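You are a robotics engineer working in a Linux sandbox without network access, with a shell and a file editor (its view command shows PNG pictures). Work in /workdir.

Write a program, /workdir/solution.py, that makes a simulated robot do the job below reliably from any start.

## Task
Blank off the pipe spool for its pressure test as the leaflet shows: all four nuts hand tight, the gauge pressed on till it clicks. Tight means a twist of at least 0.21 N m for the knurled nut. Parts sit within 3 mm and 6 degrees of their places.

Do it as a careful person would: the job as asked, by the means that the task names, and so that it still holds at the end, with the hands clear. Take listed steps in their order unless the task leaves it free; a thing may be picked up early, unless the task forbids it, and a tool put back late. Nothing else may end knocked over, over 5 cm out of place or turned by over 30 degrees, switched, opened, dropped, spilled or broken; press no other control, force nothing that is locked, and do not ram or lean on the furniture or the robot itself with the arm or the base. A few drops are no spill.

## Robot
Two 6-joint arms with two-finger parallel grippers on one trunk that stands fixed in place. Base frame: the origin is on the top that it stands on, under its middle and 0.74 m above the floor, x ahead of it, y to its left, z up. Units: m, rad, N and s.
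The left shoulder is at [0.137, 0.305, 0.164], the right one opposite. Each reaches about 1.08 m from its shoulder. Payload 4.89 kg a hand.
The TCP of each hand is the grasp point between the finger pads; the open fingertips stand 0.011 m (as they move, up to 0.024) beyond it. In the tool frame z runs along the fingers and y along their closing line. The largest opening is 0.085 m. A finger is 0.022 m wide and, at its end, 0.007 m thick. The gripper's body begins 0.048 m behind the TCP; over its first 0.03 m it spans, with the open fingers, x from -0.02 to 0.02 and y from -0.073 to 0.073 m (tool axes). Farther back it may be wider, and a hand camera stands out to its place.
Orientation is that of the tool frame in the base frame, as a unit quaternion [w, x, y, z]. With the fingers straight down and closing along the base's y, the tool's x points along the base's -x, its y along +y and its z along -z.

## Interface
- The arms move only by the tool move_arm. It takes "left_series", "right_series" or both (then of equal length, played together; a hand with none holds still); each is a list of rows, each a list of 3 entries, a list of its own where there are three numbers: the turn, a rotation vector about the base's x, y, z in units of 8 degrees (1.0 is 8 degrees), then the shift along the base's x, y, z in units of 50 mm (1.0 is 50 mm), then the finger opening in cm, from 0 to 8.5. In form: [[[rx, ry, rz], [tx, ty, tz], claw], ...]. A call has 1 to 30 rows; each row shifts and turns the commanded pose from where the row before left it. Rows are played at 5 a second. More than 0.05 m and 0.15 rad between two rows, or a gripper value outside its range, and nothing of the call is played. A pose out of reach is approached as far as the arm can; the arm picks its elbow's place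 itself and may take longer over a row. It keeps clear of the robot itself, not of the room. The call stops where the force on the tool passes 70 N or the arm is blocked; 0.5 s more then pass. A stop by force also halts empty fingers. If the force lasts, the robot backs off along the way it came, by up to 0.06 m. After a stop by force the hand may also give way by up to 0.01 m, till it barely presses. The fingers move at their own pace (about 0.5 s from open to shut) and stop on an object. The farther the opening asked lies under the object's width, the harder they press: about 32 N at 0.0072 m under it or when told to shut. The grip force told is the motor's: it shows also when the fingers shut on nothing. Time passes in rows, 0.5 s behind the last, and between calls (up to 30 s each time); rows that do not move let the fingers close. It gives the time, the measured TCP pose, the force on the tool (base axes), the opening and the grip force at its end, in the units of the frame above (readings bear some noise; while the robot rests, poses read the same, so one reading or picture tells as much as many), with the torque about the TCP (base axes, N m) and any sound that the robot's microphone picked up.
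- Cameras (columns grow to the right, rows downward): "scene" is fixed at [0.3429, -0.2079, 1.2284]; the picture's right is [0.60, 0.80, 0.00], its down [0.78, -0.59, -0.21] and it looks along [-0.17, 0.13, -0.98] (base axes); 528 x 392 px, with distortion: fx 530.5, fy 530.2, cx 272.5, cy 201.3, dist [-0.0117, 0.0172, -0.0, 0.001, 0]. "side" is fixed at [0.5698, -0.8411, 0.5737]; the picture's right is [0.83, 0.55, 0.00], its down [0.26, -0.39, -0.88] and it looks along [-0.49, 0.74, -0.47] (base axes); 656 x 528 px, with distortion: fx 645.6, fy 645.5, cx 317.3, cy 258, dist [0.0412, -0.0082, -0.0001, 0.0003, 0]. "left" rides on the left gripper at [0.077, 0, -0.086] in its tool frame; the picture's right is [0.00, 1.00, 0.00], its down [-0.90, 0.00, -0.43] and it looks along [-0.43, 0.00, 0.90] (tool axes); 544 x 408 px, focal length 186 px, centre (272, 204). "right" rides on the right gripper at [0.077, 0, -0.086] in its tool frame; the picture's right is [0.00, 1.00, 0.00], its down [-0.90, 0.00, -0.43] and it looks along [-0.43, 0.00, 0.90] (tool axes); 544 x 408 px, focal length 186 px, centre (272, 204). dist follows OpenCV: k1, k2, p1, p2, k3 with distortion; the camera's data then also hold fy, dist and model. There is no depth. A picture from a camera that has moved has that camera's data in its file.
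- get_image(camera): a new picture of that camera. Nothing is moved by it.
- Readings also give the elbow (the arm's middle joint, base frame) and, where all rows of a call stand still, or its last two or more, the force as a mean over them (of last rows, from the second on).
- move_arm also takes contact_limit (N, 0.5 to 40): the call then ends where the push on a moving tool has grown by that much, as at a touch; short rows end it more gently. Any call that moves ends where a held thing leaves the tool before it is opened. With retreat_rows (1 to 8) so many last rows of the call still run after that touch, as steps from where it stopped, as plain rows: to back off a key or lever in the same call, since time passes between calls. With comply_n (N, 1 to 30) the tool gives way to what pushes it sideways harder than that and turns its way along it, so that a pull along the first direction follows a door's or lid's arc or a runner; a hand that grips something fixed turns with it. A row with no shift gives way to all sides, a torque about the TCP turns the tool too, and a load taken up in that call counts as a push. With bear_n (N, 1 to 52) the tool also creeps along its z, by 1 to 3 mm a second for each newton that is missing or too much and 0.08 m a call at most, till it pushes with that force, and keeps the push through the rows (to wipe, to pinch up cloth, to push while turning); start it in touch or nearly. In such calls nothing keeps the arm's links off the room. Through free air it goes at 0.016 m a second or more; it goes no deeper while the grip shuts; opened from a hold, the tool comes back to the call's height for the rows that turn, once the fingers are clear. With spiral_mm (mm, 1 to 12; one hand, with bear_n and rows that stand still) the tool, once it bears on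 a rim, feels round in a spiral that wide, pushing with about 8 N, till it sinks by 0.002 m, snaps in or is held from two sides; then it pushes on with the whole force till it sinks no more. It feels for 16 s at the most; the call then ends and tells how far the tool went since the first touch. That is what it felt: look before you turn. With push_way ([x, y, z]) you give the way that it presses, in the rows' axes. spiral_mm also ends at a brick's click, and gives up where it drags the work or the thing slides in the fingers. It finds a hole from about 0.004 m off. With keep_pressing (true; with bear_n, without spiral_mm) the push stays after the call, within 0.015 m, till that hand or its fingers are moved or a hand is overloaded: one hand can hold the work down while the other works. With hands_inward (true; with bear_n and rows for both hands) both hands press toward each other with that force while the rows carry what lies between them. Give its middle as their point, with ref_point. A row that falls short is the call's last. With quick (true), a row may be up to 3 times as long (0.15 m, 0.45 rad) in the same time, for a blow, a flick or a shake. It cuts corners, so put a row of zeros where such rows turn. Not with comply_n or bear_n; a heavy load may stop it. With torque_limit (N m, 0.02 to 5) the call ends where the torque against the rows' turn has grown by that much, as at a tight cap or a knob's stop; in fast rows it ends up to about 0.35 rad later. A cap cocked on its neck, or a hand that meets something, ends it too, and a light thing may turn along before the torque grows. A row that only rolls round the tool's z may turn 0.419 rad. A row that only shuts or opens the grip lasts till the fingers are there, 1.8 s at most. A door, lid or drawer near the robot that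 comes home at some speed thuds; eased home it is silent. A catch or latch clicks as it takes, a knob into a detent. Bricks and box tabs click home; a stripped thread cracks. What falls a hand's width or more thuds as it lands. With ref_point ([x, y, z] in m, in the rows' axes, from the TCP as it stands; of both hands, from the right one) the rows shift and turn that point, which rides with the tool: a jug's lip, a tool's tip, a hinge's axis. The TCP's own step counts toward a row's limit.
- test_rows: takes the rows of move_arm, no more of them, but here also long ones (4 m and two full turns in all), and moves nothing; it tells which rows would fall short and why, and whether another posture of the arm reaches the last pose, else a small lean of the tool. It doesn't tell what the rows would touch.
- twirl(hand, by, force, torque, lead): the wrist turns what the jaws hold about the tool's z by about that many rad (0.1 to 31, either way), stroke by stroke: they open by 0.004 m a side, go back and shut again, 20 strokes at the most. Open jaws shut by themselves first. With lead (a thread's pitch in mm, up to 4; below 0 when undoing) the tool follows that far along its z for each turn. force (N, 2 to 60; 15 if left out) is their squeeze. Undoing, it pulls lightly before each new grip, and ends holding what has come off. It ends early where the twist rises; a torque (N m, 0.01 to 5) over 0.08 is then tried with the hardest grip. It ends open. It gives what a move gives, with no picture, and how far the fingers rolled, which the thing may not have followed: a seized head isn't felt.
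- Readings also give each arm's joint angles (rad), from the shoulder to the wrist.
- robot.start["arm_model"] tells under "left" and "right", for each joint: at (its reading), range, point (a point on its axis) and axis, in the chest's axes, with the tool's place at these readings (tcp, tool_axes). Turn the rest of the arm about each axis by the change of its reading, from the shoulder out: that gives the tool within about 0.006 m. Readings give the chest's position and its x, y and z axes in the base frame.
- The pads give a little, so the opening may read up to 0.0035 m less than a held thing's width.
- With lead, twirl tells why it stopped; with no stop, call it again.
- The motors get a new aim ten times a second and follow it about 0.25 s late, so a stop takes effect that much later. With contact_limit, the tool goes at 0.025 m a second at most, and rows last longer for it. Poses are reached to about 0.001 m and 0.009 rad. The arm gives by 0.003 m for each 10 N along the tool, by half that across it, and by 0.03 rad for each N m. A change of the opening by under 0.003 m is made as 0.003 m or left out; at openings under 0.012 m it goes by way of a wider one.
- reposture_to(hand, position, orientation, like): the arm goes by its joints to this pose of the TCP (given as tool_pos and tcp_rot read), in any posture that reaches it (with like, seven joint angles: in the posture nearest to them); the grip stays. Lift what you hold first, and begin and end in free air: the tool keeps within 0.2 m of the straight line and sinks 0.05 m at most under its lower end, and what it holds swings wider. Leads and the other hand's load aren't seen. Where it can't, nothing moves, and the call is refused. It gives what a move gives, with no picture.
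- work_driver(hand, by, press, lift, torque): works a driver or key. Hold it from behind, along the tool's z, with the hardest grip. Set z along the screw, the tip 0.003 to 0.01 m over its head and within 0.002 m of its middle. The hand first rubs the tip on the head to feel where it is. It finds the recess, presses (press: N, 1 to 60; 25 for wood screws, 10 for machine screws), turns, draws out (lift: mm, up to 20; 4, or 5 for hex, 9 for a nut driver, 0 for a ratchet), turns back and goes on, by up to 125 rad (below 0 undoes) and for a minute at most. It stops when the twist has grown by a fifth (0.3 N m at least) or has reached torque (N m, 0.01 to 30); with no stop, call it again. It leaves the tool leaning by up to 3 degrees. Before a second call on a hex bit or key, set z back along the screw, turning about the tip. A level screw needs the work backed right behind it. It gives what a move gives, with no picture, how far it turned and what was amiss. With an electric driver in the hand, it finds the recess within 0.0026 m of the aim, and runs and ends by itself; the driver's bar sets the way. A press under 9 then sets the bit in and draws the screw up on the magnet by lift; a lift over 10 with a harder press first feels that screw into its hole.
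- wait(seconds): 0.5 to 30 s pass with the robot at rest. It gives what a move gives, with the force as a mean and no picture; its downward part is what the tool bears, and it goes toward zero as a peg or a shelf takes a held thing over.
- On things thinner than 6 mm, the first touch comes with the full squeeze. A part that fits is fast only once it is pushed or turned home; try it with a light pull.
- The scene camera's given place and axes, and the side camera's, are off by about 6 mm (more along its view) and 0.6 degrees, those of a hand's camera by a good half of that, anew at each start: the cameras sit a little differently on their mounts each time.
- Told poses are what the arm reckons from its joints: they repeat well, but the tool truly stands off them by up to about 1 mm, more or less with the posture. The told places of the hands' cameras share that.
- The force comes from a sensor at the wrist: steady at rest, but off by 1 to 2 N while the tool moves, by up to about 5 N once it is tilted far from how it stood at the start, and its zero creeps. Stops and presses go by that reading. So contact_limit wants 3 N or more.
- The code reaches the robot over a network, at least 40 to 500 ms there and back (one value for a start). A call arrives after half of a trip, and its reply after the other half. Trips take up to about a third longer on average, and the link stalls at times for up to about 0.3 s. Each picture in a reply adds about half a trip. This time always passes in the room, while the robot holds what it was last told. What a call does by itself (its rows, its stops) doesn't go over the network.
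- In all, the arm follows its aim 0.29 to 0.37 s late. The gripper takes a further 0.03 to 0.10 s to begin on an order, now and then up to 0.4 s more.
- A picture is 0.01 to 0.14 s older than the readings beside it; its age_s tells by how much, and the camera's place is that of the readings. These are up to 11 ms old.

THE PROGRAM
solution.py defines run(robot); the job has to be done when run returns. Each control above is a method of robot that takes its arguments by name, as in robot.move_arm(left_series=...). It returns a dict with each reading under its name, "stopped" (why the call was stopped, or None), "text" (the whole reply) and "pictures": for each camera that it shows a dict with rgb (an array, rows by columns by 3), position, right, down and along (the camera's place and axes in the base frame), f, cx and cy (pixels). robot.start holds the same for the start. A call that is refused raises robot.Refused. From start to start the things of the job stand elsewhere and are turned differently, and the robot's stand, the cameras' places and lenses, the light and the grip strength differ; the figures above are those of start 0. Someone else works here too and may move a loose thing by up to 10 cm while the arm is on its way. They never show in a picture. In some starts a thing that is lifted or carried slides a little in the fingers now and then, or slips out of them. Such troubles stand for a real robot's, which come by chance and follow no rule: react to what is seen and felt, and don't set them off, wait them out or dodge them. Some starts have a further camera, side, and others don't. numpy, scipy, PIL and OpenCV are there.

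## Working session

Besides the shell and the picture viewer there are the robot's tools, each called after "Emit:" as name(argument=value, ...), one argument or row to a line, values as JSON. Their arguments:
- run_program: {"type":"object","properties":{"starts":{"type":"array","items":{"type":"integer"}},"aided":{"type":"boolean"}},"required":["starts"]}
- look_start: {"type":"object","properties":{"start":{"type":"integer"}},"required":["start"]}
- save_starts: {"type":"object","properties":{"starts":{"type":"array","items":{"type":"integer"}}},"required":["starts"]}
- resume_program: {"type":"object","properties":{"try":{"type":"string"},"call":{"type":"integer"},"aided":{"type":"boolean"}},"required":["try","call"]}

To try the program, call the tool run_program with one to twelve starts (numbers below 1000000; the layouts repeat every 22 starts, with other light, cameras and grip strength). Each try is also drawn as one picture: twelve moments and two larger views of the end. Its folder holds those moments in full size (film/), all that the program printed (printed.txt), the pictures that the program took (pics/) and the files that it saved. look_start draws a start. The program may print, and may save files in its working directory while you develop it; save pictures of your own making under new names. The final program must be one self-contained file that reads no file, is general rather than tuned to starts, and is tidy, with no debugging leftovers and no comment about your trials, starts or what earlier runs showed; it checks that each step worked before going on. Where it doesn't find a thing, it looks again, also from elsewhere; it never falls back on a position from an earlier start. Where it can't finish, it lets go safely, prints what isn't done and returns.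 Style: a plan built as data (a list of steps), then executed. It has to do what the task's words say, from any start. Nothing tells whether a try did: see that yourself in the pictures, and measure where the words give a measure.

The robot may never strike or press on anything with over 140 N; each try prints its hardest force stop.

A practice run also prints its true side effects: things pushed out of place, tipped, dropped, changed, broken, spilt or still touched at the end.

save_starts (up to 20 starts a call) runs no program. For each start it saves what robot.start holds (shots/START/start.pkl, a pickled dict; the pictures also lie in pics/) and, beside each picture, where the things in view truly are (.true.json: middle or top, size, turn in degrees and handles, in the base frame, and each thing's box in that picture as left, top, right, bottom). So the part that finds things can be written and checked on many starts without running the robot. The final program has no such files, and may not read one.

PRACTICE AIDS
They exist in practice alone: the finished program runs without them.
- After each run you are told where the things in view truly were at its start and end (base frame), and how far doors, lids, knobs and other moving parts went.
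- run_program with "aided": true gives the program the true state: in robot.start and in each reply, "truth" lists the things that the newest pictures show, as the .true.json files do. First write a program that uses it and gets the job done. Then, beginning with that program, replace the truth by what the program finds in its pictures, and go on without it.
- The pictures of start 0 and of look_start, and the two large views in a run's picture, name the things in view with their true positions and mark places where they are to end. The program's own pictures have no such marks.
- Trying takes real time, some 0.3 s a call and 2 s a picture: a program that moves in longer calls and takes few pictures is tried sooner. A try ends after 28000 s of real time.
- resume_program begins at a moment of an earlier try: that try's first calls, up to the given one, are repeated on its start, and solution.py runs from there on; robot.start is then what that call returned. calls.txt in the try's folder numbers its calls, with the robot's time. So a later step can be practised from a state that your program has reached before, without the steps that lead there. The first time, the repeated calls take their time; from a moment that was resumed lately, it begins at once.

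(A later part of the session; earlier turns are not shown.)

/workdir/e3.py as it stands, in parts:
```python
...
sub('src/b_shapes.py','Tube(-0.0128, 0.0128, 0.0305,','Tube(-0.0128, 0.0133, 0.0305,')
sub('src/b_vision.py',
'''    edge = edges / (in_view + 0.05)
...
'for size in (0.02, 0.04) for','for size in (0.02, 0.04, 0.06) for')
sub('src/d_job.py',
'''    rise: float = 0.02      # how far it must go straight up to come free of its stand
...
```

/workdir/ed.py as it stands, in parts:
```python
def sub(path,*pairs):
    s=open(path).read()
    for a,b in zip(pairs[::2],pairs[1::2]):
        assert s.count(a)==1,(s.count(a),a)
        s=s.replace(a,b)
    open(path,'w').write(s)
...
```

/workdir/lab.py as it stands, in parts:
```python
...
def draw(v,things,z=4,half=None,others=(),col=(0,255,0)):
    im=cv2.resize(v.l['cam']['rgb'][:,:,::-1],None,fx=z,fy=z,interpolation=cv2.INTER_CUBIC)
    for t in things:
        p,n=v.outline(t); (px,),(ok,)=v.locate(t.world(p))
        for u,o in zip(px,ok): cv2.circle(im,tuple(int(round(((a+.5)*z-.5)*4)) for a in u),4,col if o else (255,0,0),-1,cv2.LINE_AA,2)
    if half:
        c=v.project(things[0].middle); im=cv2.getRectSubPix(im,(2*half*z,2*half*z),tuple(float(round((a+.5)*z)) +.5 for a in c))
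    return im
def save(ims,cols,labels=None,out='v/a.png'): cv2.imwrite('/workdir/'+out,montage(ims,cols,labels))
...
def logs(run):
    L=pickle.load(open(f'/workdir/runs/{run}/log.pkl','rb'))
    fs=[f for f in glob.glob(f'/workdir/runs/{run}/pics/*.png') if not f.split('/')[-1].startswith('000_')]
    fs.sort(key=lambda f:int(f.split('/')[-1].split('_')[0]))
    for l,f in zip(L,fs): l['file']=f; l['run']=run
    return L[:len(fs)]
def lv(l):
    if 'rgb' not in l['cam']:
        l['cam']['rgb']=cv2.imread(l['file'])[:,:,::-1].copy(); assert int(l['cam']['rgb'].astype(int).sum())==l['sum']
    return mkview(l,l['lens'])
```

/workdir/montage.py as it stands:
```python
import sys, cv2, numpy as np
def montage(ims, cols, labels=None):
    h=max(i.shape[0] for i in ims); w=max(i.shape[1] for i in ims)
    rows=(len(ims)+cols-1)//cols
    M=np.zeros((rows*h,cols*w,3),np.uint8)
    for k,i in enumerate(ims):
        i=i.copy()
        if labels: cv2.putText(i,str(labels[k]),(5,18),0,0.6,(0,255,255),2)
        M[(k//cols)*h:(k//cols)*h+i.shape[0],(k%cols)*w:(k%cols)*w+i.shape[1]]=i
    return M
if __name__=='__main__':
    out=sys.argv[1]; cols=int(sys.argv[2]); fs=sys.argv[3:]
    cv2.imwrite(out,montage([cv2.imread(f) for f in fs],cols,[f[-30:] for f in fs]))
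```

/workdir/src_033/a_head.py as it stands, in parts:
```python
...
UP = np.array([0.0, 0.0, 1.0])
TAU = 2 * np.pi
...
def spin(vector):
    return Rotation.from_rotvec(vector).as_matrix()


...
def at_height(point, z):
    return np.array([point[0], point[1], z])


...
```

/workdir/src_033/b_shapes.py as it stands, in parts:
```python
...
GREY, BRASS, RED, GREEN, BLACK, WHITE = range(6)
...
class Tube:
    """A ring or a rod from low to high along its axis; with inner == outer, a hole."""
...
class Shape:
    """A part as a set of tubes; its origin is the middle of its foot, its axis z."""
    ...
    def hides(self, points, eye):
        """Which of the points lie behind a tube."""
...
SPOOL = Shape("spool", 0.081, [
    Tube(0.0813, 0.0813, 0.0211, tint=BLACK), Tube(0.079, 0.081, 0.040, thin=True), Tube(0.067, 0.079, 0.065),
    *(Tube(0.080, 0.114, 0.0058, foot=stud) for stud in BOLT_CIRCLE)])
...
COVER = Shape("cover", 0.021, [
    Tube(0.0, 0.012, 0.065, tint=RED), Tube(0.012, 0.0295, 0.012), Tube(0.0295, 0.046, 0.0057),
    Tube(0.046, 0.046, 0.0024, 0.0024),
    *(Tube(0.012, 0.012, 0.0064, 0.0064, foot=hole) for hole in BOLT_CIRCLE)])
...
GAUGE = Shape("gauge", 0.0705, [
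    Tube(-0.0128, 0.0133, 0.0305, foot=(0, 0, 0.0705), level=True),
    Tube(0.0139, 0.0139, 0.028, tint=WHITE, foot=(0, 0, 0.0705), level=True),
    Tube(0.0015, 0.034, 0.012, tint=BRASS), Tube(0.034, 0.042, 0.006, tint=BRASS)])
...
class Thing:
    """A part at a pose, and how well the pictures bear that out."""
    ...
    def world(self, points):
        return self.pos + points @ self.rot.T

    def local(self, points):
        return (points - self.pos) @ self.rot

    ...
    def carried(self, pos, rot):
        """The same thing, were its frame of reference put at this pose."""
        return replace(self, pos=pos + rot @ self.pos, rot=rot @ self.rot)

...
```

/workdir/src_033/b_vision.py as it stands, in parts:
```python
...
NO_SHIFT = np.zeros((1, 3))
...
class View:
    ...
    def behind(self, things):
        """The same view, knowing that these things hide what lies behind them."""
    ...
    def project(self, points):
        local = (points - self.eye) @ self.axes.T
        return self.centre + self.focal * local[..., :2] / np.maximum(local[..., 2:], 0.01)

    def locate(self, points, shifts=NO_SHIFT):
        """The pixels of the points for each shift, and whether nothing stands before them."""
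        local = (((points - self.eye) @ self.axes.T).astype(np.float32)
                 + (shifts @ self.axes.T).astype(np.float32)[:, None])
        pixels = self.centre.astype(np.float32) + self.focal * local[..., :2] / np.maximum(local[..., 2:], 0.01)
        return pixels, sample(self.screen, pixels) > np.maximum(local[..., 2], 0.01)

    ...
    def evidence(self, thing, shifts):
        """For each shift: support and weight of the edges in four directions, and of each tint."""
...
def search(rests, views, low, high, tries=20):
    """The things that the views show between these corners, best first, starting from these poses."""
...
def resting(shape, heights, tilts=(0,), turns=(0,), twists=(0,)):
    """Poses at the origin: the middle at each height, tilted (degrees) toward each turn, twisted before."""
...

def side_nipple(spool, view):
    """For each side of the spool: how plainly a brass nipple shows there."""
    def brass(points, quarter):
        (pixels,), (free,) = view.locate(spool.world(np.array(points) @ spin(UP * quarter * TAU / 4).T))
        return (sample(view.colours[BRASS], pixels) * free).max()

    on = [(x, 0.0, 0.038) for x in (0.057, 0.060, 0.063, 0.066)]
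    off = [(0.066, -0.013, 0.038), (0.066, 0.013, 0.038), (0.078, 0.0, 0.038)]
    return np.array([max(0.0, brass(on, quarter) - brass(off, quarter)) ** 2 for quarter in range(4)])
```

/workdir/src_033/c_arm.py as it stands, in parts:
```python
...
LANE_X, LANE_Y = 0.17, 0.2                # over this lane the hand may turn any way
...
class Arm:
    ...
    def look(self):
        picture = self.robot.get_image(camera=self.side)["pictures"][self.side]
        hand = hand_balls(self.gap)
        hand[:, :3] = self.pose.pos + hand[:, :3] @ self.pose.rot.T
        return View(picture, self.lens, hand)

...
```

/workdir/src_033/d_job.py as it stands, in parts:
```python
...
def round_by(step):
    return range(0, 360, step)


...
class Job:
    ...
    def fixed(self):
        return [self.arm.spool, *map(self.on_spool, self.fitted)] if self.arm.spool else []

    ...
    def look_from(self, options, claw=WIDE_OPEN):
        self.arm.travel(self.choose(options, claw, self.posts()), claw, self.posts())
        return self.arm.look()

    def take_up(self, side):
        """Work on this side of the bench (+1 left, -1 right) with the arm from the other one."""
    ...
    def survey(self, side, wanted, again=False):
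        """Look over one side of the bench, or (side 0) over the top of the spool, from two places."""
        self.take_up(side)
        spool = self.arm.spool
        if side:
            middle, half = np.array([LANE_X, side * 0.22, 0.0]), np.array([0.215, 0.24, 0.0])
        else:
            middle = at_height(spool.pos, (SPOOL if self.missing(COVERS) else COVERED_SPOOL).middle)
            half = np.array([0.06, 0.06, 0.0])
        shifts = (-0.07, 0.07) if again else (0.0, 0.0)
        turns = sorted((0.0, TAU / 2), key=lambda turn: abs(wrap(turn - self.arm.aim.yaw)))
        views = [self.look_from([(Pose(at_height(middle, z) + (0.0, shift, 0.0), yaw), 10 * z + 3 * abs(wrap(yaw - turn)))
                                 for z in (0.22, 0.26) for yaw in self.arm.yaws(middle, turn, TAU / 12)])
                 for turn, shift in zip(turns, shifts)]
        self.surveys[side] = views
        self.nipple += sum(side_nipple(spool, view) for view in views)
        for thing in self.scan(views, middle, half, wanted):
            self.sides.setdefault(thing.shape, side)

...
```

```bash
cd /workdir; cat > e.py <<'E'
from ed import *
sub('src/b_vision.py','''def side_nipple(spool, view):
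    """For each side of the spool: how plainly a brass nipple shows there."""
    def brass(points, quarter):
        (pixels,), (free,) = view.locate(spool.world(np.array(points) @ spin(UP * quarter * TAU / 4).T))
        return''','''def side_nipple(view, spool, *fitted):
    """For each side of the spool: how plainly a brass nipple shows there."""
    def brass(points, quarter):
        points = spool.world(np.array(points) @ spin(UP * quarter * TAU / 4).T)
        (pixels,), (free,) = view.locate(points)
        for thing in (spool, *fitted):
            free &= ~thing.shape.hides(thing.local(points), thing.local(view.eye))
        return''')
sub('src/d_job.py','''        return self.arm.look()

    def take_up''','''        view = self.arm.look()
        if self.arm.lens.any():
            self.nipple += side_nipple(view, *self.fixed())
        return view

    def take_up''','''        self.nipple += sum(side_nipple(spool, view) for view in views)
''','')
E
python e.py; grep -n "put the cover" -A14 runs/033_start47/say.txt | cut -c1-200 | head -60; echo; grep -n "put nut 1" -A8 runs/033_start49/say.txt | cut -c1-220 | head -30
```

```text
14: 129/ 196 put the cover on
15- 144/ 215   scan #15 2.2s cover(0.2814 -0.2120 0.0215 t0 y61 s0.39)
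16- 144/ 215   close cover(0.2813 -0.2120 0.0218 t0 y82 s0.53) err [ 0.3 -1.   0.8] true tilt 0 yaw 83.0
17- 156/ 227   feel 0.0388 False [ 0.2811 -0.2124  0.0397] y-0.65 l-0 [ 0.2 -0.3 -0.3]
18- 158/ 229   grip 0.0 0.0235
19- 164/ 241   held #16 [-4.1 -0.4 18. ] tw -11 s0.17 err [ 2.1 -1.   0.6] true tilt 15 yaw 77.0
20- 169/ 249   feel 0.1115 True [ 0.1501 -0.0797  0.1533] y-0.54 l11 [ 0.2 -1.6 -3. ]
21- 179/ 269   wiggle (0.0005, 0.0018) [ 0.1506 -0.0802  0.153 ] y-0.54 l11 [-0.2 -1.4  0. ]
22- 189/ 289   wiggle (0.002, 0.0032) [ 0.15   -0.0807  0.1527] y-0.54 l10 [-0.1 -1.9 -0.2]
23- 190/ 293   held #17 [-3.3 -0.5 17.9] tw -11 s0.29 err [ 1.2 -0.9 -0.5] true tilt 1 yaw 72.0
24- 194/ 299   feel 0.1112 True [ 0.1507 -0.0804  0.1524] y-0.53 l10 [ 0.1 -1.4 -3.8]
25- 204/ 321   wiggle (0.0005, 0.0018) [ 0.1508 -0.081   0.1526] y-0.53 l10 [-0.9 -2.2 -0.2]
26- 214/ 344   wiggle (0.002, 0.0032) [ 0.1511 -0.0813  0.1521] y-0.54 l11 [-0.8 -0.7  0.1]
27- 215/ 350   held #18 [-2.9 -0.6 17.9] tw -10 s0.27 err [ 0.9 -1.4 -0.6] true tilt 0 yaw 71.0
28- 221/ 359   feel 0.1111 True [ 0.1534 -0.0823  0.1521] y-0.53 l11 [ 0.3 -2.  -3. ]
--
39: 280/ 479 put the cover on
40- 290/ 495   shows #21 False cover(0.1508 -0.0804 0.1052 t0 y-0 s0.00) err [-69.9 219.2  84. ] true tilt 0 yaw -13.0
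41- 311/ 528   scan #24 2.2s cover(0.2203 -0.3008 0.0214 t0 y77 s0.56)
42- 311/ 528   close cover(0.2203 -0.3008 0.0215 t0 y77 s0.57) err [ 0.3 -0.8  0.5] true tilt 0 yaw -13.0
43- 323/ 540   feel 0.0385 False [ 0.2201 -0.3008  0.0383] y0.00 l-0 [-0.2 -0.1 -0.4]
44- 325/ 544   grip 0.0 0.0235
45- 331/ 559   held #25 [-0.2 -0.3 16.8] tw 0 s0.44 err [ 0.6 -0.7  0.2] true tilt 0 yaw 0.0
46- 338/ 570   feel 0.1098 True [ 0.1501 -0.0803  0.1222] y0.22 l-0 [-0.3  0.2 -2.9]
47- 339/ 573   grip 0.046 0.046
48- 344/ 581   shows #26 True cover(0.1505 -0.0810 0.1058 t0 y0 s0.44) err [ 0.1 -0.8  0. ] true tilt 0 yaw 0.0
49- 344/ 581 put washer 1 on
50- 404/ 650   calib [ 2.0943  2.0478 -7.4121  0.4306 -1.2906 -1.2755] spool(0.1513 -0.0812 0.0960 t0 y-0 s0.48)
51- 415/ 680   scan #34 14.2s gauge(0.1003 0.1484 0.0785 t0 y-2 s0.25) nut(0.1544 0.0941 0.0250 t0 y0 s0.39) nut(0.1518 0.1615 0.0250 t0 y0 s0.37) nut(0.1652 0.2201 0.0250 t0 y0 s0.37) nut(0.1144 0.25
52- 451/ 723   scan #37 1.5s washer(0.2280 0.0860 0.0206 t0 y-0 s0.63)
53- 451/ 723   close washer(0.2280 0.0860 0.0206 t0 y-0 s0.63) err [ 1.  -1.  -0.4] true tilt 0 yaw 90.0

61: 417/ 726 put nut 1 on
62- 437/ 761   scan #48 2.3s nut(0.1321 -0.0927 0.0250 t0 y-0 s0.38)
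63- 437/ 761   close nut(0.1321 -0.0927 0.0250 t0 y-0 s0.38) err [ 0.1  1.3 -0. ] true tilt 0 yaw -88.0
64- 445/ 771   feel 0.04 False [ 0.132  -0.0926  0.0394] y-3.13 l-0 [-0.7  0.3  0.1]
65- 446/ 772   grip 0.022 0.022
66- 446/ 772 !! Trouble('the fingers did not get the nut') @ ['put_on', 'fetch', 'pick'] [ 0.132  -0.0926  0.0394] y-3.13 l-0
67- 446/ 772 get clear
68- 447/ 773   grip 0.03 0.03
69: 448/ 775 put nut 1 on
70- 458/ 788   shows #50 False nut(0.1822 0.1193 0.1285 t0 y0 s0.00) err [-12.7 220.6 103.6] true tilt 0 yaw -93.0
71- 469/ 838   scan #52 33.5s gauge(0.2007 -0.1485 0.0785 t0 y179 s0.24) nut(0.1989 -0.1039 0.0250 t0 y0 s0.35) nut(0.1332 -0.2720 0.0250 t0 y0 s0.29) nut(0.1531 -0.1600 0.0250 t0 y0 s0.25) nut(0.1478 -0.2218 0.0250 t0 y
72- 516/ 898   scan #55 3.5s nut(0.1987 -0.1034 0.0250 t0 y-0 s0.33)
73- 516/ 898   close nut(0.1987 -0.1034 0.0250 t0 y-0 s0.33) err [ 0.7  0.6 -0. ] true tilt 0 yaw -93.0
74- 527/ 911   feel 0.04 False [ 0.1982 -0.1037  0.0399] y-1.43 l-0 [-1.2  0.5  1.2]
75- 528/ 914   grip 0.022 0.0292
76- 533/ 929   held #56 [ 0.2 -0.1 14.9] tw 0 s0.25 err [-0.1  1.1 -0.1] true tilt 0 yaw -139.0
77- 536/ 936   feel 0.1315 True [0.1855 0.1157 0.1433] y-2.21 l0 [-0.8 -0.2 -1.1]
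```

```bash
cd /workdir; sed -n '/put nut 4/,/run nut 4/p' runs/033_start46/say.txt | cut -c1-210 | grep -v "  scan" | head -120
```

```text
1239/2107 put nut 4 on
1262/2145 !! Trouble('the nut is not where it was') @ ['put_on', 'fetch', 'pick', 'close_up'] [0.2401 0.0191 0.1005] y2.45 l-0
1262/2145 get clear
1266/2151   grip 0.0687 0.0689
1268/2153 put nut 4 on
1277/2168   shows #88 False nut(0.1822 -0.1194 0.1282 t0 y-0 s0.00) err [70.6 -1.8 10.6] true tilt 0 yaw -93.0
1301/2198   close nut(0.2445 0.0254 0.0150 t64 y-177 s0.10) err [-0.  -0.4 -2.1] true tilt 90 yaw 11.0
1312/2210   feel 0.03 False [0.2437 0.0255 0.0312] y0.05 l-5 [ 0.5  0.5 -0.6]
1313/2212   grip 0.022 0.024
1313/2212 !! Trouble('the fingers did not get the nut') @ ['put_on', 'fetch', 'pick'] [0.2436 0.0257 0.0305] y0.05 l-5
1313/2212 get clear
1315/2215   grip 0.032 0.0319
1316/2217 put nut 4 on
1328/2231   shows #93 False nut(0.1885 -0.1208 0.1267 t0 y-0 s0.01) err [70.6 -1.8 10.6] true tilt 0 yaw -93.0
1393/2338   close nut(0.2499 0.0209 0.0151 t90 y-87 s0.17) err [ 0.7 -0.2  0.1] true tilt 90 yaw 3.0
1401/2352   feel 0.0287 True [0.25   0.0144 0.065 ] y1.61 l-25 [0.9 1.  0.4]
1401/2352 !! Trouble('the hand met something on its way down to the nut') @ ['put_on', 'fetch', 'pick'] [0.25   0.0144 0.065 ] y1.61 l-25
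1401/2352 get clear
1403/2358   grip 0.0487 0.0488
1404/2362 put nut 4 on
1416/2378   shows #100 False nut(0.1835 -0.1134 0.1286 t0 y-0 s0.00) err [70.6 -1.8 10.6] true tilt 0 yaw -93.0
1483/2495   close nut(0.2499 0.0213 0.0151 t90 y-88 s0.24) err [0.7 0.3 0.1] true tilt 90 yaw 3.0
1495/2507   feel 0.0296 False [0.2501 0.0251 0.0298] y1.62 l15 [0.4 0.8 0.5]
1497/2509   grip 0.022 0.0288
1507/2531   feel 0.0114 True [0.1412 0.2435 0.0375] y1.00 l15 [0.1 1.2 1.7]
1508/2533   grip 0.041 0.0411
1534/2570   close nut(0.1396 0.2404 0.0230 t90 y-106 s0.24) err [0.2 0.6 0. ] true tilt 90 yaw -33.0
1546/2585   feel 0.0378 False [0.1411 0.243  0.0379] y1.01 l10 [-0.1  0.9  0.5]
1548/2589   grip 0.022 0.0288
1557/2606   feel 0.012 True [0.1415 0.2428 0.0379] y1.00 l10 [-0.2  0.9  1.8]
1558/2608   grip 0.041 0.0411
1576/2634   close nut(0.1399 0.2396 0.0230 t90 y-107 s0.24) err [ 0.6 -0.2  0. ] true tilt 90 yaw -33.0
1592/2655   feel 0.0378 False [0.1415 0.2421 0.0377] y1.00 l10 [-0.4  1.   0.4]
1594/2658   grip 0.022 0.0288
1603/2679   feel 0.0116 True [0.1414 0.2429 0.0377] y1.00 l10 [0.3 0.7 1.2]
1604/2681   grip 0.041 0.0411
1623/2713   close nut(0.1401 0.2400 0.0231 t90 y-106 s0.25) err [0.7 0.3 0.1] true tilt 90 yaw -33.0
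1643/2741   feel 0.0379 False [0.1412 0.242  0.0376] y1.01 l10 [-0.6  0.4  0.7]
1645/2745   grip 0.022 0.0288
1654/2757   feel 0.0115 True [0.1413 0.2419 0.0377] y1.00 l10 [-0.5  0.5  1.8]
1656/2758   grip 0.041 0.0411
1657/2760 !! Trouble('the nut is not upright') @ ['put_on', 'fetch'] [0.1412 0.2422 0.1699] y1.00 l10
1657/2760 get clear
1659/2761   grip 0.0491 0.0493
1660/2762 put nut 4 on
1672/2778   shows #116 False nut(0.1832 -0.1133 0.1284 t0 y-0 s0.00) err [70.6 -1.8 10.6] true tilt 0 yaw -93.0
1692/2800   close nut(0.1402 0.2398 0.0231 t90 y-107 s0.22) err [ 1.  -0.   0.1] true tilt 90 yaw -33.0
1712/2823   feel 0.0378 False [0.1411 0.2419 0.0373] y1.00 l10 [-0.1  0.9  0.6]
1714/2826   grip 0.022 0.0288
1723/2844   feel 0.0112 True [0.1408 0.2415 0.0377] y1.00 l10 [-0.1  1.   1.5]
1724/2846   grip 0.041 0.0411
1742/2876   close nut(0.1400 0.2396 0.0231 t90 y-107 s0.26) err [ 0.7 -0.1  0.1] true tilt 90 yaw -33.0
1762/2906   feel 0.0379 False [0.1413 0.2417 0.0378] y1.01 l10 [-0.4  0.3  0. ]
1764/2910   grip 0.022 0.0288
1767/2915 !! Trouble('the right arm was held up: stopped in row 6 (right hand): the held thing left the tool; the commanded pose is now the measured one') @ ['put_on', 'fetch', 'pick', 'lift', 'move'] [0.1417 0
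1767/2915 get clear
1768/2917   grip 0.041 0.0411
1770/2919 put nut 4 on
1782/2941   shows #124 False nut(0.1835 -0.1134 0.1284 t0 y-0 s-0.00) err [70.6 -1.8 10.6] true tilt 0 yaw -93.0
1848/3052   close nut(0.1090 0.2282 0.0240 t89 y-150 s0.25) err [1.1 0.2 1. ] true tilt 90 yaw 125.0
1858/3063   feel 0.0388 False [0.1117 0.2296 0.0388] y0.62 l10 [-0.5  0.6  0.1]
1861/3067   grip 0.022 0.0293
1870/3086   feel 0.0113 True [0.1626 0.2002 0.0381] y0.00 l9 [0.1 1.  1. ]
1872/3088   grip 0.041 0.0411
1894/3119   close nut(0.1601 0.2000 0.0230 t90 y-179 s0.24) err [1.1 0.  0. ] true tilt 90 yaw 90.0
1904/3132   feel 0.038 False [0.1618 0.2005 0.0376] y0.01 l5 [-0.1  1.   0.9]
1906/3136   grip 0.022 0.0288
1914/3157   feel 0.0114 True [0.162  0.2004 0.0373] y-0.00 l5 [0.  0.1 2.1]
1916/3159   grip 0.041 0.0411
1938/3199   close nut(0.1603 0.1997 0.0231 t90 y-179 s0.25) err [ 0.3 -0.2  0.1] true tilt 90 yaw 90.0
1948/3212   feel 0.038 False [0.1614 0.1999 0.0379] y0.01 l5 [0.4 0.7 0.4]
1950/3216   grip 0.022 0.0288
1959/3237   feel 0.0118 True [0.1612 0.2001 0.038 ] y0.00 l5 [-0.2  0.1  1.4]
1961/3240   grip 0.041 0.0411
1979/3267   close nut(0.1599 0.1995 0.0231 t90 y-180 s0.24) err [ 0.9 -0.5  0.1] true tilt 90 yaw 90.0
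1995/3282   feel 0.0267 True [0.1723 0.2004 0.0306] y0.00 l55 [-0.8 -0.5  4.5]
1998/3287   grip 0.022 0.0288
2015/3321   feel 0.0049 True [0.2359 0.0321 0.0233] y2.00 l55 [-0.8  0.5  1.3]
2017/3323   grip 0.041 0.0416
2019/3324 !! Trouble('the nut is not upright') @ ['put_on', 'fetch'] [0.2354 0.0316 0.17  ] y2.00 l55
2019/3324 get clear
2020/3326   grip 0.0496 0.0495
2022/3327 put nut 4 on
2034/3347   shows #140 False nut(0.1827 -0.1141 0.1287 t0 y-0 s0.00) err [70.6 -1.8 10.6] true tilt 0 yaw -93.0
2052/3378   close nut(0.2408 0.0201 0.0151 t90 y-69 s0.21) err [-0.3 -0.4  0.1] true tilt 90 yaw -156.0
2062/3387   feel 0.0298 False [0.2395 0.023  0.0299] y2.00 l10 [ 0.1  0.9 -0.1]
2064/3389   grip 0.022 0.0288
2074/3406   feel 0.0116 True [0.177  0.2016 0.0386] y2.99 l10 [0.3 0.3 0.4]
2076/3408   grip 0.041 0.0411
2095/3430   close nut(0.1803 0.2007 0.0231 t90 y-8 s0.21) err [-0.6 -0.6  0.1] true tilt 90 yaw -99.0
2110/3438   feel 0.0367 False [0.1865 0.1997 0.0365] y3.00 l-25 [-0.1  0.4  1.6]
2112/3440   grip 0.022 0.0288
2124/3455   feel 0.0053 True [0.235  0.0322 0.0229] y2.00 l65 [-1.3  0.7  0.2]
2126/3456   grip 0.041 0.0411
2148/3478   close nut(0.2406 0.0193 0.0169 t0 y0 s0.37) err [ 0.6 -0.7 -0.1] true tilt 0 yaw 159.0
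2157/3484   feel 0.0319 False [0.2406 0.0195 0.0316] y-0.39 l0 [-0.2  1.   0.8]
2158/3485   grip 0.022 0.0299
2168/3498   held #150 [ 0.2  0.1 14.8] tw -0 s0.23 err [ 0.1 -0.5 -0.2] true tilt 0 yaw -45.0
2172/3504   feel 0.1314 True [ 0.1854 -0.1155  0.1428] y2.34 l-0 [0.7 1.5 0.4]
2174/3506   feel 0.1468 True [ 0.1854 -0.1155  0.1428] y2.34 l-0 [ 1.1  1.2 -0.3]
2175/3507   grip 0.041 0.0411
2181/3512   shows #151 True nut(0.1852 -0.1158 0.1282 t0 y-0 s0.33) err [ 0.6 -1.8  0.6] true tilt 0 yaw -45.0
2181/3512 run nut 4 down
```

```bash
cd /workdir; for f in runs/*/printed.txt; do r=$(basename $(dirname $f)); grep -h "left the tool\|left the fingers" $f | cut -c1-60 | sed "s/^/$r /"; done | head -60; ls runs | cut -c1-3 | uniq -c | tr '\n' ' '
```

```text
017_start12 265 LIFT the left arm was held up: stopped in row 5 (left ha
017_start19 50 LIFT the left arm was held up: stopped in row 4 (left han
017_start19 189 LIFT the right arm was held up: stopped in row 5 (right 
017_start4 57 LIFT the left arm was held up: stopped in row 5 (left han
019_start0 lay the gasket on: the left arm was held up: stopped in row 
019_start0 lay the gasket on: the gasket has left the fingers
020_start0 lay the gasket on: the left arm was held up: stopped in row 
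020_start10 lay the gasket on: the right arm was held up: stopped in row
020_start10 put washer 2 on: the left arm was held up: stopped in row 7 
021_start0 <run_path>.Trouble: the left arm was held up: stopped in row
022_start0 put washer 4 on: the right arm was held up: stopped in row 6
022_start17 set the gauge on: the left arm was held up: stopped in row 4
027_start10 lay the gasket on: the right arm was held up: stopped in row
027_start10 lay the gasket on: the right arm was held up: stopped in row
027_start10 lay the gasket on: the right arm was held up: stopped in row
027_start10 lay the gasket on: the right arm was held up: stopped in row
027_start10 put washer 1 on: the left arm was held up: stopped in row 5 
027_start10 put nut 2 on: the left arm was held up: stopped in row 5 (le
027_start4 lay the gasket on: the left arm was held up: stopped in row 
027_start4 lay the gasket on: the left arm was held up: stopped in row 
028_start4 <run_path>.Trouble: the left arm was held up: stopped in row
033_start46 put washer 3 on: the right arm was held up: stopped in row 5
033_start46 put nut 1 on: the right arm was held up: stopped in row 5 (r
033_start46 put nut 4 on: the right arm was held up: stopped in row 6 (r
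033_start55 put washer 4 on: the left arm was held up: stopped in row 8 
      1 003       1 004       2 005       1 006       1 007       1 008       1 009       1 010       2 011       1 012       1 013       1 014       1 015       5 016      12 017      12 018       2 019      12 020       1 021      12 022       1 023       1 024       3 025       1 026      10 027       1 028       1 029       1 030       1 031       6 032      12 033 
```

```bash
cd /workdir; for s in 2 7 11 16 20 1; do echo == $s; sed -n '/set the gauge/,$p' runs/032_start$s/say.txt | grep -v "get clear\|  grip\|shows" | cut -c1-190 | head -14; done
```

```text
== 2
 215/ 189 set the gauge on
 237/ 233   scan #28 9.4s gauge(0.1008 0.1504 0.0799 t2 y-0 s0.19)
 237/ 233   close gauge(0.1008 0.1504 0.0799 t2 y-0 s0.19) err [-0.8  0.6  1.4] true tilt 0 yaw 90.0
 252/ 248   feel 0.0864 False [0.1011 0.1502 0.0866] y-0.00 l0 [0.1 0.6 1.6]
 261/ 258   INJECTED DROP at [0.1123 0.0959 0.1742] y-0.00 l0
 261/ 258 !! Trouble('injected drop') @ ['put_on', 'fetch', 'pick', 'pick', 'lift', 'fall'] [0.1123 0.0959 0.1742] y-0.00 l0
 264/ 259 set the gauge on
 281/ 644   scan #32 164.0s gauge(0.0395 0.1541 0.0140 t90 y77 s0.16) nut(0.1500 0.2714 0.0249 t0 y0 s0.36) nut(0.1478 0.1027 0.0250 t0 y0 s0.36) nut(0.1609 0.1652 0.0249 t0 y0 s0.33) nut(0.
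 328/ 724   scan #35 12.9s gauge(0.0402 0.1543 0.0198 t89 y176 s0.17)
 328/ 724   close gauge(0.0402 0.1543 0.0198 t89 y176 s0.17) err [-1.5  1.5  2.5] true tilt 86 yaw -169.0
 346/ 738   feel 0.0232 False [0.0395 0.155  0.0231] y1.76 l5 [-0.2  0.1  1.2]
 354/ 748   feel 0.0026 True [0.0404 0.1559 0.0272] y1.50 l4 [-0.3 -0.2 -0.4]
 376/ 798   scan #38 10.4s gauge(0.0385 0.1551 0.0218 t90 y0 s0.17)
 376/ 798   close gauge(0.0385 0.1551 0.0218 t90 y0 s0.17) err [0.  2.2 4.8] true tilt 86 yaw 176.0
== 7
 429/ 390 set the gauge on
 479/ 457   scan #42 11.6s gauge(0.0502 0.1508 0.0785 t0 y-0 s0.26)
 479/ 457   close gauge(0.0502 0.1508 0.0785 t0 y-0 s0.26) err [-0.8  0.8 -0. ] true tilt 0 yaw 90.0
 497/ 465   feel 0.085 False [0.0503 0.1512 0.0841] y0.00 l0 [ 1.  -0.5 -0.1]
 504/ 470     heard: thud
 506/ 472   INJECTED DROP at [0.063  0.0954 0.1729] y0.00 l0
 506/ 472 !! Trouble('injected drop') @ ['put_on', 'fetch', 'pick', 'pick', 'lift', 'fall'] [0.063  0.0954 0.1729] y0.00 l0
 509/ 473 set the gauge on
 528/ 846   scan #46 159.3s nut(0.1275 0.1623 0.0250 t0 y0 s0.40) nut(0.0566 0.2281 0.0250 t0 y0 s0.37) nut(0.1301 0.2586 0.0250 t0 y0 s0.34) nut(0.1067 0.1033 0.0250 t0 y0 s0.34) washer(0.1
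 568/ 906   scan #48 12.7s
 624/1211   scan #50 158.8s
 697/1491   scan #52 146.7s nut(0.0565 0.2283 0.0250 t0 y-0 s0.39) nut(0.1058 0.1005 0.0197 t9 y-0 s0.36) nut(0.1293 0.2592 0.0250 t0 y0 s0.34) nut(0.1279 0.1619 0.0249 t0 y0 s0.33) washer(0
 737/1545   scan #54 10.9s
 792/1746   scan #56 145.2s
== 11
 155/ 162 set the gauge on
 211/ 203   calib [-2.9791  2.0172 -3.4698 -4.171  -0.5085 -1.0991] spool(0.1501 0.0805 0.0960 t0 y-180 s0.46)
 228/ 558   scan #25 165.8s gauge(0.1993 -0.1498 0.0807 t1 y179 s0.24) nut(0.1643 -0.2218 0.0250 t0 y0 s0.36) nut(0.1263 -0.0905 0.0250 t0 y-0 s0.31) nut(0.1328 -0.2722 0.0250 t0 y0 s0.25) n
 274/ 623   scan #28 11.0s gauge(0.1992 -0.1492 0.0810 t1 y-179 s0.22)
 274/ 623   close gauge(0.1992 -0.1492 0.0810 t1 y-179 s0.22) err [0.3 0.7 2.5] true tilt 0 yaw -90.0
 290/ 637   feel 0.0875 False [ 0.1991 -0.1496  0.0872] y0.01 l0 [ 0.1 -0.1  0.7]
 297/ 645   INJECTED DROP at [ 0.1994 -0.1492  0.1127] y0.01 l0
 297/ 645 !! Trouble('injected drop') @ ['put_on', 'fetch', 'pick', 'pick', 'lift', 'fall'] [ 0.1994 -0.1492  0.1127] y0.01 l0
 300/ 647 set the gauge on
 317/1042   scan #32 160.3s nut(0.1641 -0.2219 0.0250 t0 y0 s0.33) nut(0.1220 -0.0808 0.0250 t0 y0 s0.32) nut(0.1327 -0.2723 0.0250 t0 y0 s0.24) nut(0.1266 -0.1657 0.0250 t0 y-0 s0.13) washe
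 356/1101   scan #34 12.5s
 411/1368   scan #36 151.5s
 483/1612   scan #38 145.7s nut(0.1643 -0.2216 0.0250 t0 y0 s0.38) nut(0.1222 -0.0807 0.0250 t0 y0 s0.33) nut(0.1330 -0.2721 0.0250 t0 y0 s0.27) nut(0.1267 -0.1656 0.0250 t0 y0 s0.14) washer
 522/1666   scan #40 11.9s
== 16
 499/ 511 set the gauge on
 519/ 556   scan #43 9.6s gauge(0.0488 0.1498 0.0783 t0 y0 s0.22)
 519/ 556   close gauge(0.0488 0.1498 0.0783 t0 y0 s0.22) err [-2.2 -0.2 -0.2] true tilt 0 yaw 90.0
 535/ 566   feel 0.0848 False [0.0492 0.1497 0.0845] y0.01 l-0 [0.  0.3 0.2]
 540/ 572     heard: thud
 542/ 575   INJECTED DROP at [0.0491 0.1496 0.1736] y0.01 l-0
 542/ 575 !! Trouble('injected drop') @ ['put_on', 'fetch', 'pick', 'pick', 'lift', 'fall'] [0.0491 0.1496 0.1736] y0.01 l-0
 546/ 577 set the gauge on
 566/ 988   scan #47 159.7s gauge(-0.0196 0.0817 0.0140 t90 y56 s0.14) nut(0.1081 0.1405 0.0250 t0 y0 s0.43) nut(0.1081 0.2261 0.0250 t0 y0 s0.38) nut(0.1059 0.0905 0.0250 t0 y0 s0.38) nut(0
 616/1069   scan #50 11.0s gauge(-0.0178 0.0818 0.0142 t90 y170 s0.17)
 616/1069   close gauge(-0.0178 0.0818 0.0142 t90 y170 s0.17) err [-1.4 -1.7 -3.8] true tilt 94 yaw -108.0
 616/1069 !! Trouble('there is no room for the hand') @ ['put_on', 'fetch', 'pick', 'pick', 'choose'] [0.0402 0.0832 0.1693] y1.60 l0
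 630/1084 set the gauge on
 665/1138   scan #55 10.1s gauge(-0.0175 0.0815 0.0141 t90 y170 s0.16)
== 20
 172/ 167 set the gauge on
 234/ 212   calib [-2.5049  0.6317 -1.7772  4.1286  2.347  -0.5221] spool(0.1501 0.0809 0.0960 t0 y180 s0.45)
 252/ 580   scan #25 164.5s gauge(0.2000 -0.1494 0.0785 t0 y180 s0.21) nut(0.1899 -0.2290 0.0250 t0 y-0 s0.35) nut(0.1271 -0.0967 0.0250 t0 y-0 s0.31) nut(0.1469 -0.1452 0.0250 t0 y0 s0.29) 
 302/ 650   scan #28 10.7s gauge(0.2000 -0.1494 0.0785 t0 y-180 s0.20)
 302/ 650   close gauge(0.2000 -0.1494 0.0785 t0 y-180 s0.20) err [1.  0.6 0. ] true tilt 0 yaw -90.0
 320/ 667   feel 0.085 False [ 0.2006 -0.15    0.0846] y0.00 l0 [ 0.1 -0.6  0.6]
 330/ 680   INJECTED DROP at [ 0.1945 -0.1243  0.1739] y0.00 l0
 330/ 680 !! Trouble('injected drop') @ ['put_on', 'fetch', 'pick', 'pick', 'lift', 'fall'] [ 0.1945 -0.1243  0.1739] y0.00 l0
 333/ 684 set the gauge on
 353/1104   scan #32 161.9s gauge(0.2594 -0.1431 0.0220 t90 y127 s0.22) nut(0.1901 -0.2292 0.0250 t0 y-0 s0.36) nut(0.1475 -0.1455 0.0250 t0 y0 s0.36) nut(0.1276 -0.0968 0.0250 t0 y0 s0.32) 
 402/1158   scan #35 10.6s gauge(0.2613 -0.1430 0.0152 t92 y-51 s0.21)
 402/1158   close gauge(0.2613 -0.1430 0.0152 t92 y-51 s0.21) err [ 0.1 -0.2 -2.1] true tilt 94 yaw -113.0
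 418/1172   feel 0.0217 False [ 0.2612 -0.1432  0.021 ] y-0.36 l-5 [-0.6 -0.1  1.2]
 431/1191   feel 0.002 True [ 0.1807 -0.0409  0.0272] y1.50 l-7 [-1.  -0.5 -1.5]
== 1
 181/ 174 set the gauge on
 244/ 218   calib [-0.3331  0.79   -8.4092  5.3165  7.3431 -1.3493] spool(0.1504 0.0808 0.0960 t0 y-180 s0.44)
 262/ 617   scan #25 167.1s gauge(0.1993 -0.1499 0.0806 t1 y179 s0.25) nut(0.1393 -0.0913 0.0250 t0 y0 s0.42) nut(0.1480 -0.1404 0.0250 t0 y0 s0.36) nut(0.1376 -0.2668 0.0250 t0 y0 s0.36) nu
 312/ 683   scan #28 10.6s gauge(0.1994 -0.1497 0.0804 t1 y-180 s0.22)
 312/ 683   close gauge(0.1994 -0.1497 0.0804 t1 y-180 s0.22) err [0.8 0.4 1.9] true tilt 0 yaw -90.0
 330/ 695   feel 0.0869 False [ 0.1993 -0.15    0.0867] y0.00 l0 [-1.2  0.1 -0.1]
 341/ 707   INJECTED DROP at [ 0.1814 -0.063   0.1741] y0.00 l0
 341/ 707 !! Trouble('injected drop') @ ['put_on', 'fetch', 'pick', 'pick', 'lift', 'fall'] [ 0.1814 -0.063   0.1741] y0.00 l0
 344/ 710 set the gauge on
 364/1111   scan #32 162.1s gauge(0.2901 -0.0023 0.0186 t91 y-42 s0.17) nut(0.1392 -0.0913 0.0250 t0 y0 s0.42) nut(0.1375 -0.2667 0.0250 t0 y0 s0.37) nut(0.1480 -0.1403 0.0250 t0 y0 s0.37) n
 411/1163   scan #35 9.5s gauge(0.2920 0.0013 0.0142 t90 y128 s0.16)
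 411/1163   close gauge(0.2920 0.0010 0.0142 t90 y-100 s0.14) err [-0.2  1.   0.2] true tilt 90 yaw 68.0
 430/1176   feel 0.0211 False [0.2898 0.0017 0.0206] y-3.51 l20 [-1.4  0.2 -2. ]
 444/1197   feel 0.0028 True [ 0.1797 -0.0427  0.0266] y-1.50 l20 [-1.2 -0.8 -2.3]
```

```bash
cd /workdir; sed -n '/set the gauge/,$p' runs/022_start17/say.txt | cut -c1-200 | head -24; cat > e.py <<'E'
from lab import *
ims=[];lab=[]
for run in ['032_start%d'%s for s in (2,7,11,16,20,1)]:
    L=logs(run); got=[]
    for i,l in enumerate(L):
        g=[t for t in (l['truth'] or []) if 'gauge' in t['name']]
        if g and g[0]['tilt']>5: got.append((i,l,g[0]))
    print(run,len(got),got and got[0][2])
    for i,l,g in got[:6]:
        v=lv(l); c=v.project(np.array(g['centre']))
        im=cv2.resize(l['cam']['rgb'][:,:,::-1],None,fx=2,fy=2,interpolation=cv2.INTER_CUBIC)
        ims.append(cv2.getRectSubPix(im,(240,200),tuple(float(a*2) for a in c))); lab.append('%s #%d t%d'%(run[-2:],i,g['tilt']))
save(ims,6,lab)
E
python e.py
```

```text
1016/1463 set the gauge on
1035/1496   scan #71 9.2s gauge(0.1987 -0.1503 0.0806 t1 y-180 s0.25)
1035/1496   close gauge(0.1987 -0.1503 0.0806 t1 y-180 s0.25) err [-0.1 -0.3  2.1] true tilt 0 yaw -90.0
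1050/1508   feel 0.0871 False [ 0.1989 -0.1501  0.0867] y0.00 l0 [ 0.1 -0.6 -0.2]
1052/1510   grip 0.0 0.0628
1054/1513 !! Trouble('the left arm was held up: stopped in row 4 (left hand): the held thing left the tool; the commanded pose is now the measured one') @ ['put_on', 'fetch', 'pick', 'lift', 'move'] [
1054/1513 get clear
1056/1514   grip 0.085 0.0848
1057/1516 set the gauge on
1065/1524   shows #73 False gauge(0.1493 0.0834 0.1850 t0 y-180 s0.02) err [-49.6 230.3 108. ] true tilt 0 yaw -89.0
1074/1538   scan #75 3.1s gauge(0.1988 -0.1501 0.0803 t1 y-180 s0.29) peg(0.0723 -0.2113 0.0160 t0 y0 s0.45) peg(0.0723 -0.0871 0.0160 t0 y0 s0.43) peg(0.0724 -0.1494 0.0160 t0 y0 s0.34) peg(0.0721 -0
1094/1564   scan #78 8.3s gauge(0.1986 -0.1500 0.0802 t1 y-179 s0.24)
1094/1564   close gauge(0.1986 -0.1500 0.0802 t1 y-179 s0.24) err [-0.1  0.   1.7] true tilt 0 yaw -89.0
1110/1576   feel 0.0867 False [ 0.1983 -0.1504  0.0867] y0.02 l0 [-0.2 -0.6 -0.6]
1111/1578   grip 0.0 0.0628
1116/1586   held #79 [-0.6 -0.1  6.8] tw -0 s0.32 err [-0.3 -0.2  1.7] true tilt 1 yaw -90.0
1121/1593   feel 0.1883 True [0.1487 0.0802 0.1944] y-0.01 l-0 [ 0.7  0.1 -2.4]
1122/1595   grip 0.085 0.0852
1125/1599   shows #80 True gauge(0.1506 0.0805 0.1847 t0 y180 s0.17) err [-0.6  0.3 -0. ] true tilt 0 yaw -90.0
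1125/1599 press the gauge home
1131/1605   feel 0.193 False [0.1497 0.0804 0.193 ] y-0.00 l-0 [-0.7 -0.3 -0.6]
1133/1611   grip 0.0 0.0628
1134/1614   push 0.1933 [-0.9  0.9  6.8]
1135/1618   push 0.1932 [-2.2  2.5 15.3]
032_start2 42 {'name': 'pressure gauge', 'centre': [0.038, 0.172, 0.017], 'size': [0.063, 0.028, 0.102], 'yaw': -169.0, 'tilt': 86, 'foot_top_z': [-0.005, 0.039]}
032_start7 55 {'name': 'pressure gauge', 'centre': [0.01, 0.071, 0.028], 'size': [0.063, 0.028, 0.102], 'yaw': 23.0, 'tilt': 81, 'foot_top_z': [-0.012, 0.067]}
032_start11 59 {'name': 'pressure gauge', 'centre': [0.145, -0.133, 0.033], 'size': [0.063, 0.028, 0.102], 'yaw': -76.0, 'tilt': 75, 'foot_top_z': [-0.009, 0.074]}
032_start16 22 {'name': 'pressure gauge', 'centre': [0.002, 0.077, 0.018], 'size': [0.063, 0.028, 0.102], 'yaw': -108.0, 'tilt': 94, 'foot_top_z': [0.0, 0.035]}
032_start20 52 {'name': 'pressure gauge', 'centre': [0.243, -0.136, 0.018], 'size': [0.063, 0.028, 0.102], 'yaw': -113.0, 'tilt': 94, 'foot_top_z': [0.0, 0.036]}
032_start1 55 {'name': 'pressure gauge', 'centre': [0.274, 0.007, 0.014], 'size': [0.063, 0.028, 0.102], 'yaw': 68.0, 'tilt': 90, 'foot_top_z': [0.0, 0.028]}
```

View /workdir/v/a.png

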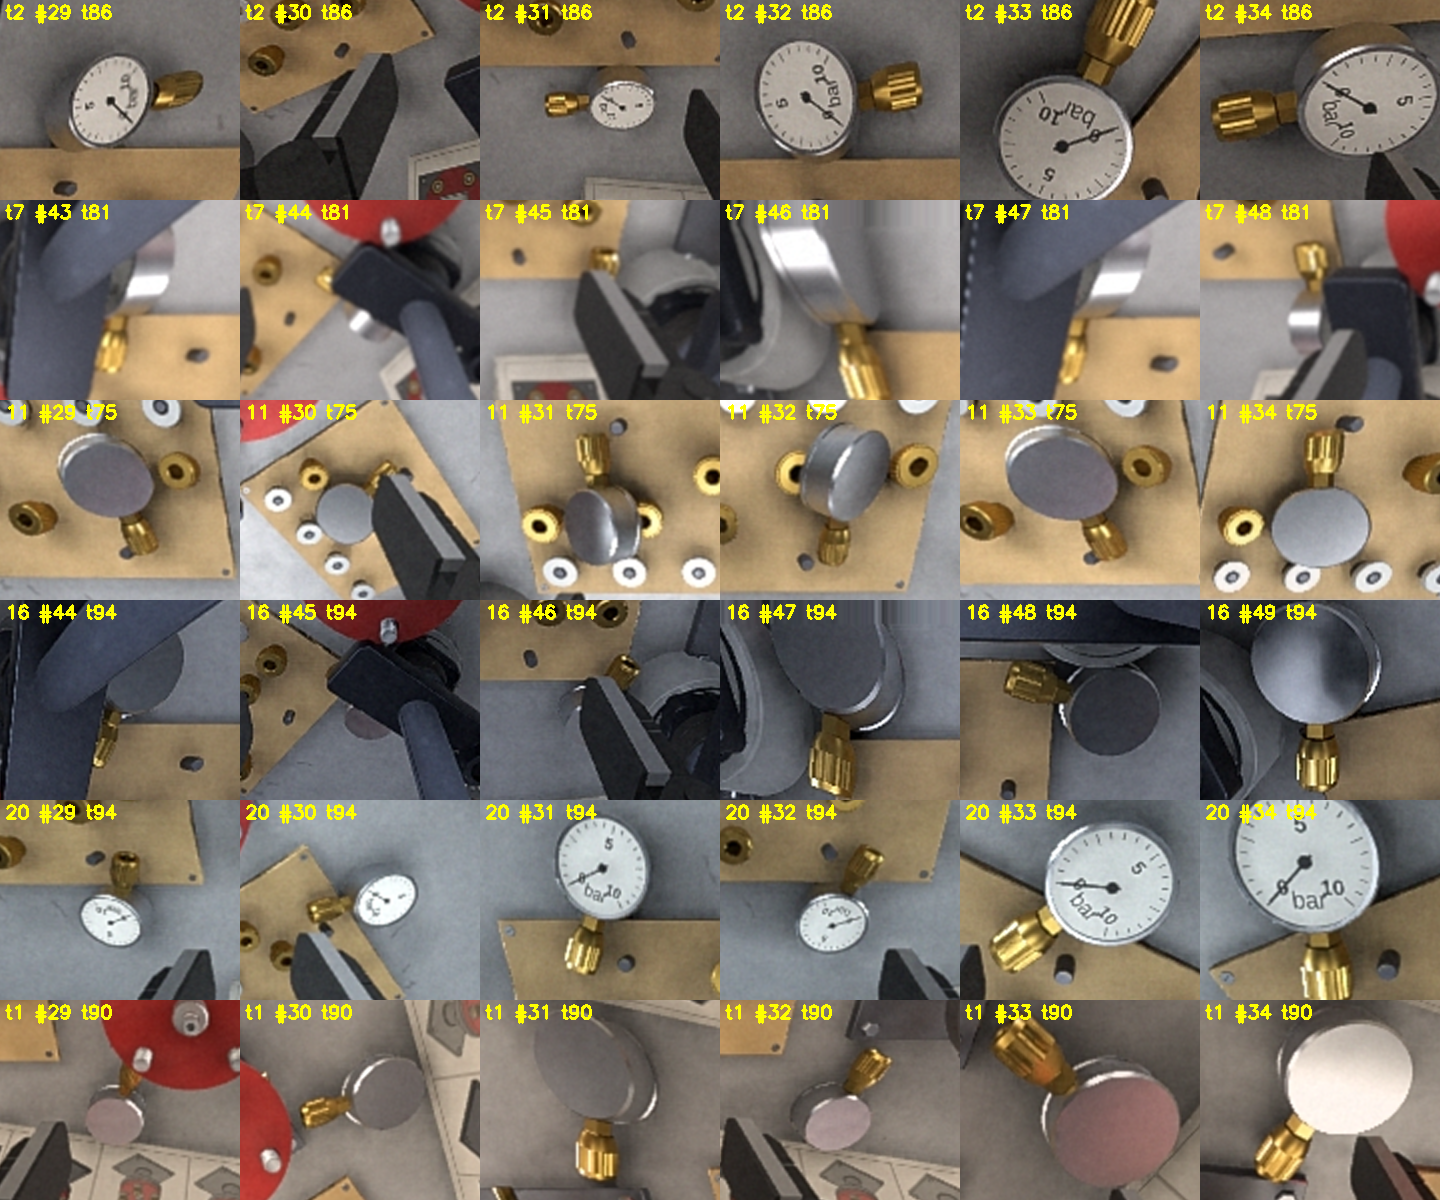

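```bash
cd /workdir; cat > e.py <<'E'
from lab import *
import sys
cases={2:(31,32),7:(45,46),11:(31,32),16:(46,47),20:(31,32),1:(31,32)}
def gauge(case_tint,stem_tint,dial):
    return Shape("gauge", 0.0705, [
    Tube(-0.0128, 0.0133, 0.0305, tint=case_tint, foot=(0, 0, 0.0705), level=True),
    *([Tube(0.0139, 0.0139, 0.028, tint=WHITE, foot=(0, 0, 0.0705), level=True)] if dial else []),
    Tube(0.0015, 0.034, 0.012, tint=stem_tint), Tube(0.034, 0.042, 0.006, tint=stem_tint)])
for s,idx in cases.items():
    L=logs('032_start%d'%s); vs=[lv(L[i]) for i in idx]
    g=[t for i in idx for t in L[i]['truth'] if 'gauge' in t['name']][0]
    sp=Thing(SPOOL,*L[idx[0]]['spool']); fixed=[sp,Thing(COVER,UP*0.084).carried(sp.pos,sp.rot)]
    vs=[v.behind(fixed) for v in vs]
    side=-np.sign(sp.pos[1]); middle, half = np.array([LANE_X, side * 0.22, 0.0]), np.array([0.215, 0.24, 0.0])
    for name,G,tw in (('nodial',gauge(GREY,BRASS,False),(0,90)),):
        rests=resting(G,(0.014,0.022),(90,),round_by(20),(0,))+resting(G,(0.034,),(90,),round_by(20),(90,))
        t=time.time(); f=search(rests,vs,middle-half,middle+half,8+len(rests)//4)
        print(s,name,len(rests),'%.0fs'%(time.time()-t),[(round(x.score,2),int(1000*np.linalg.norm(x.pos+0.051*x.axis-g['centre']))) for x in f[:5]],flush=True)
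E
timeout 570 python e.py
```

```text
2 nodial 54 26s [(0.15, 2), (0.08, 207), (0.05, 393), (0.05, 138)]
7 nodial 54 26s [(0.1, 6), (0.1, 99), (0.07, 38)]
11 nodial 54 26s [(0.11, 11), (0.1, 218), (0.06, 221)]
16 nodial 54 27s [(0.16, 5), (0.1, 112), (0.09, 78), (0.04, 100)]
20 nodial 54 26s [(0.23, 4), (0.09, 300)]
1 nodial 54 26s [(0.14, 0), (0.1, 297), (0.1, 119)]
```

```bash
cd /workdir; cat > g.py <<'E'
from lab import *
def gauge(tubes): return Shape("gauge", 0.0705, tubes)
def comps(thing,views):
    edges, in_view, colours, bare = (sum(terms) for terms in zip(*(view.evidence(thing, NO_SHIFT) for view in views)))
    edge = edges / (np.maximum(in_view, 0.7 * in_view.mean(1, keepdims=True)) + 0.05)
    return edge[0], ((colours + 0.5) / (bare + 1))[0], in_view.mean()/len(views)
def sets():
    for s,idx in {2:(33,34,35),11:(29,33,34),16:(48,49,50),20:(33,34,35),1:(33,34,35)}.items():
        L=logs('032_start%d'%s); vs=[lv(L[i]) for i in idx]
        g=[t for i in idx for t in L[i]['truth'] if 'gauge' in t['name']][0]
        yield s,vs,g
E
cat > e.py <<'E'
from g import *
G=gauge([GAUGE.tubes[0],*GAUGE.tubes[2:]])
ims=[];lab=[];out=[]
for s,vs,g in sets():
    rests=resting(G,(0.014,0.022,0.034),(90,),round_by(20),(0,))
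    c=at_height(g['centre'],0); f=search(rests,vs,c-[.04,.04,0],c+[.04,.04,0],16)[0]
    print(s,round(f.score,2),comps(f,vs),1000*(f.pos+0.051*f.axis-g['centre']))
    out.append((s,f.pos,f.rot))
    for v in vs: ims.append(draw(v,[f],3,60)); lab.append(str(s))
pickle.dump(out,open('lying.pkl','wb'))
save(ims[:12],4,lab[:12])
E
timeout 570 python e.py
```

```text
2 0.14 (array([0.22, 0.25, 0.21, 0.19]), array([0.88, 0.6 ]), np.float64(0.9948320413436692)) [ 0.69 -0.85 -2.98]
11 0.1 (array([0.18, 0.15, 0.13, 0.15]), array([0.93, 0.65]), np.float64(0.9999999999999999)) [  5.9  -13.14 -18.98]
16 0.21 (array([0.24, 0.24, 0.28, 0.28]), array([0.98, 0.79]), np.float64(1.0)) [-1.53 -1.24 -3.86]
20 0.21 (array([0.24, 0.25, 0.25, 0.24]), array([0.96, 0.78]), np.float64(1.0)) [-1.62  0.5  -3.98]
1 0.16 (array([0.21, 0.25, 0.25, 0.2 ]), array([0.99, 0.62]), np.float64(0.9976190476190477)) [-0.49 -0.04 -0.16]
```

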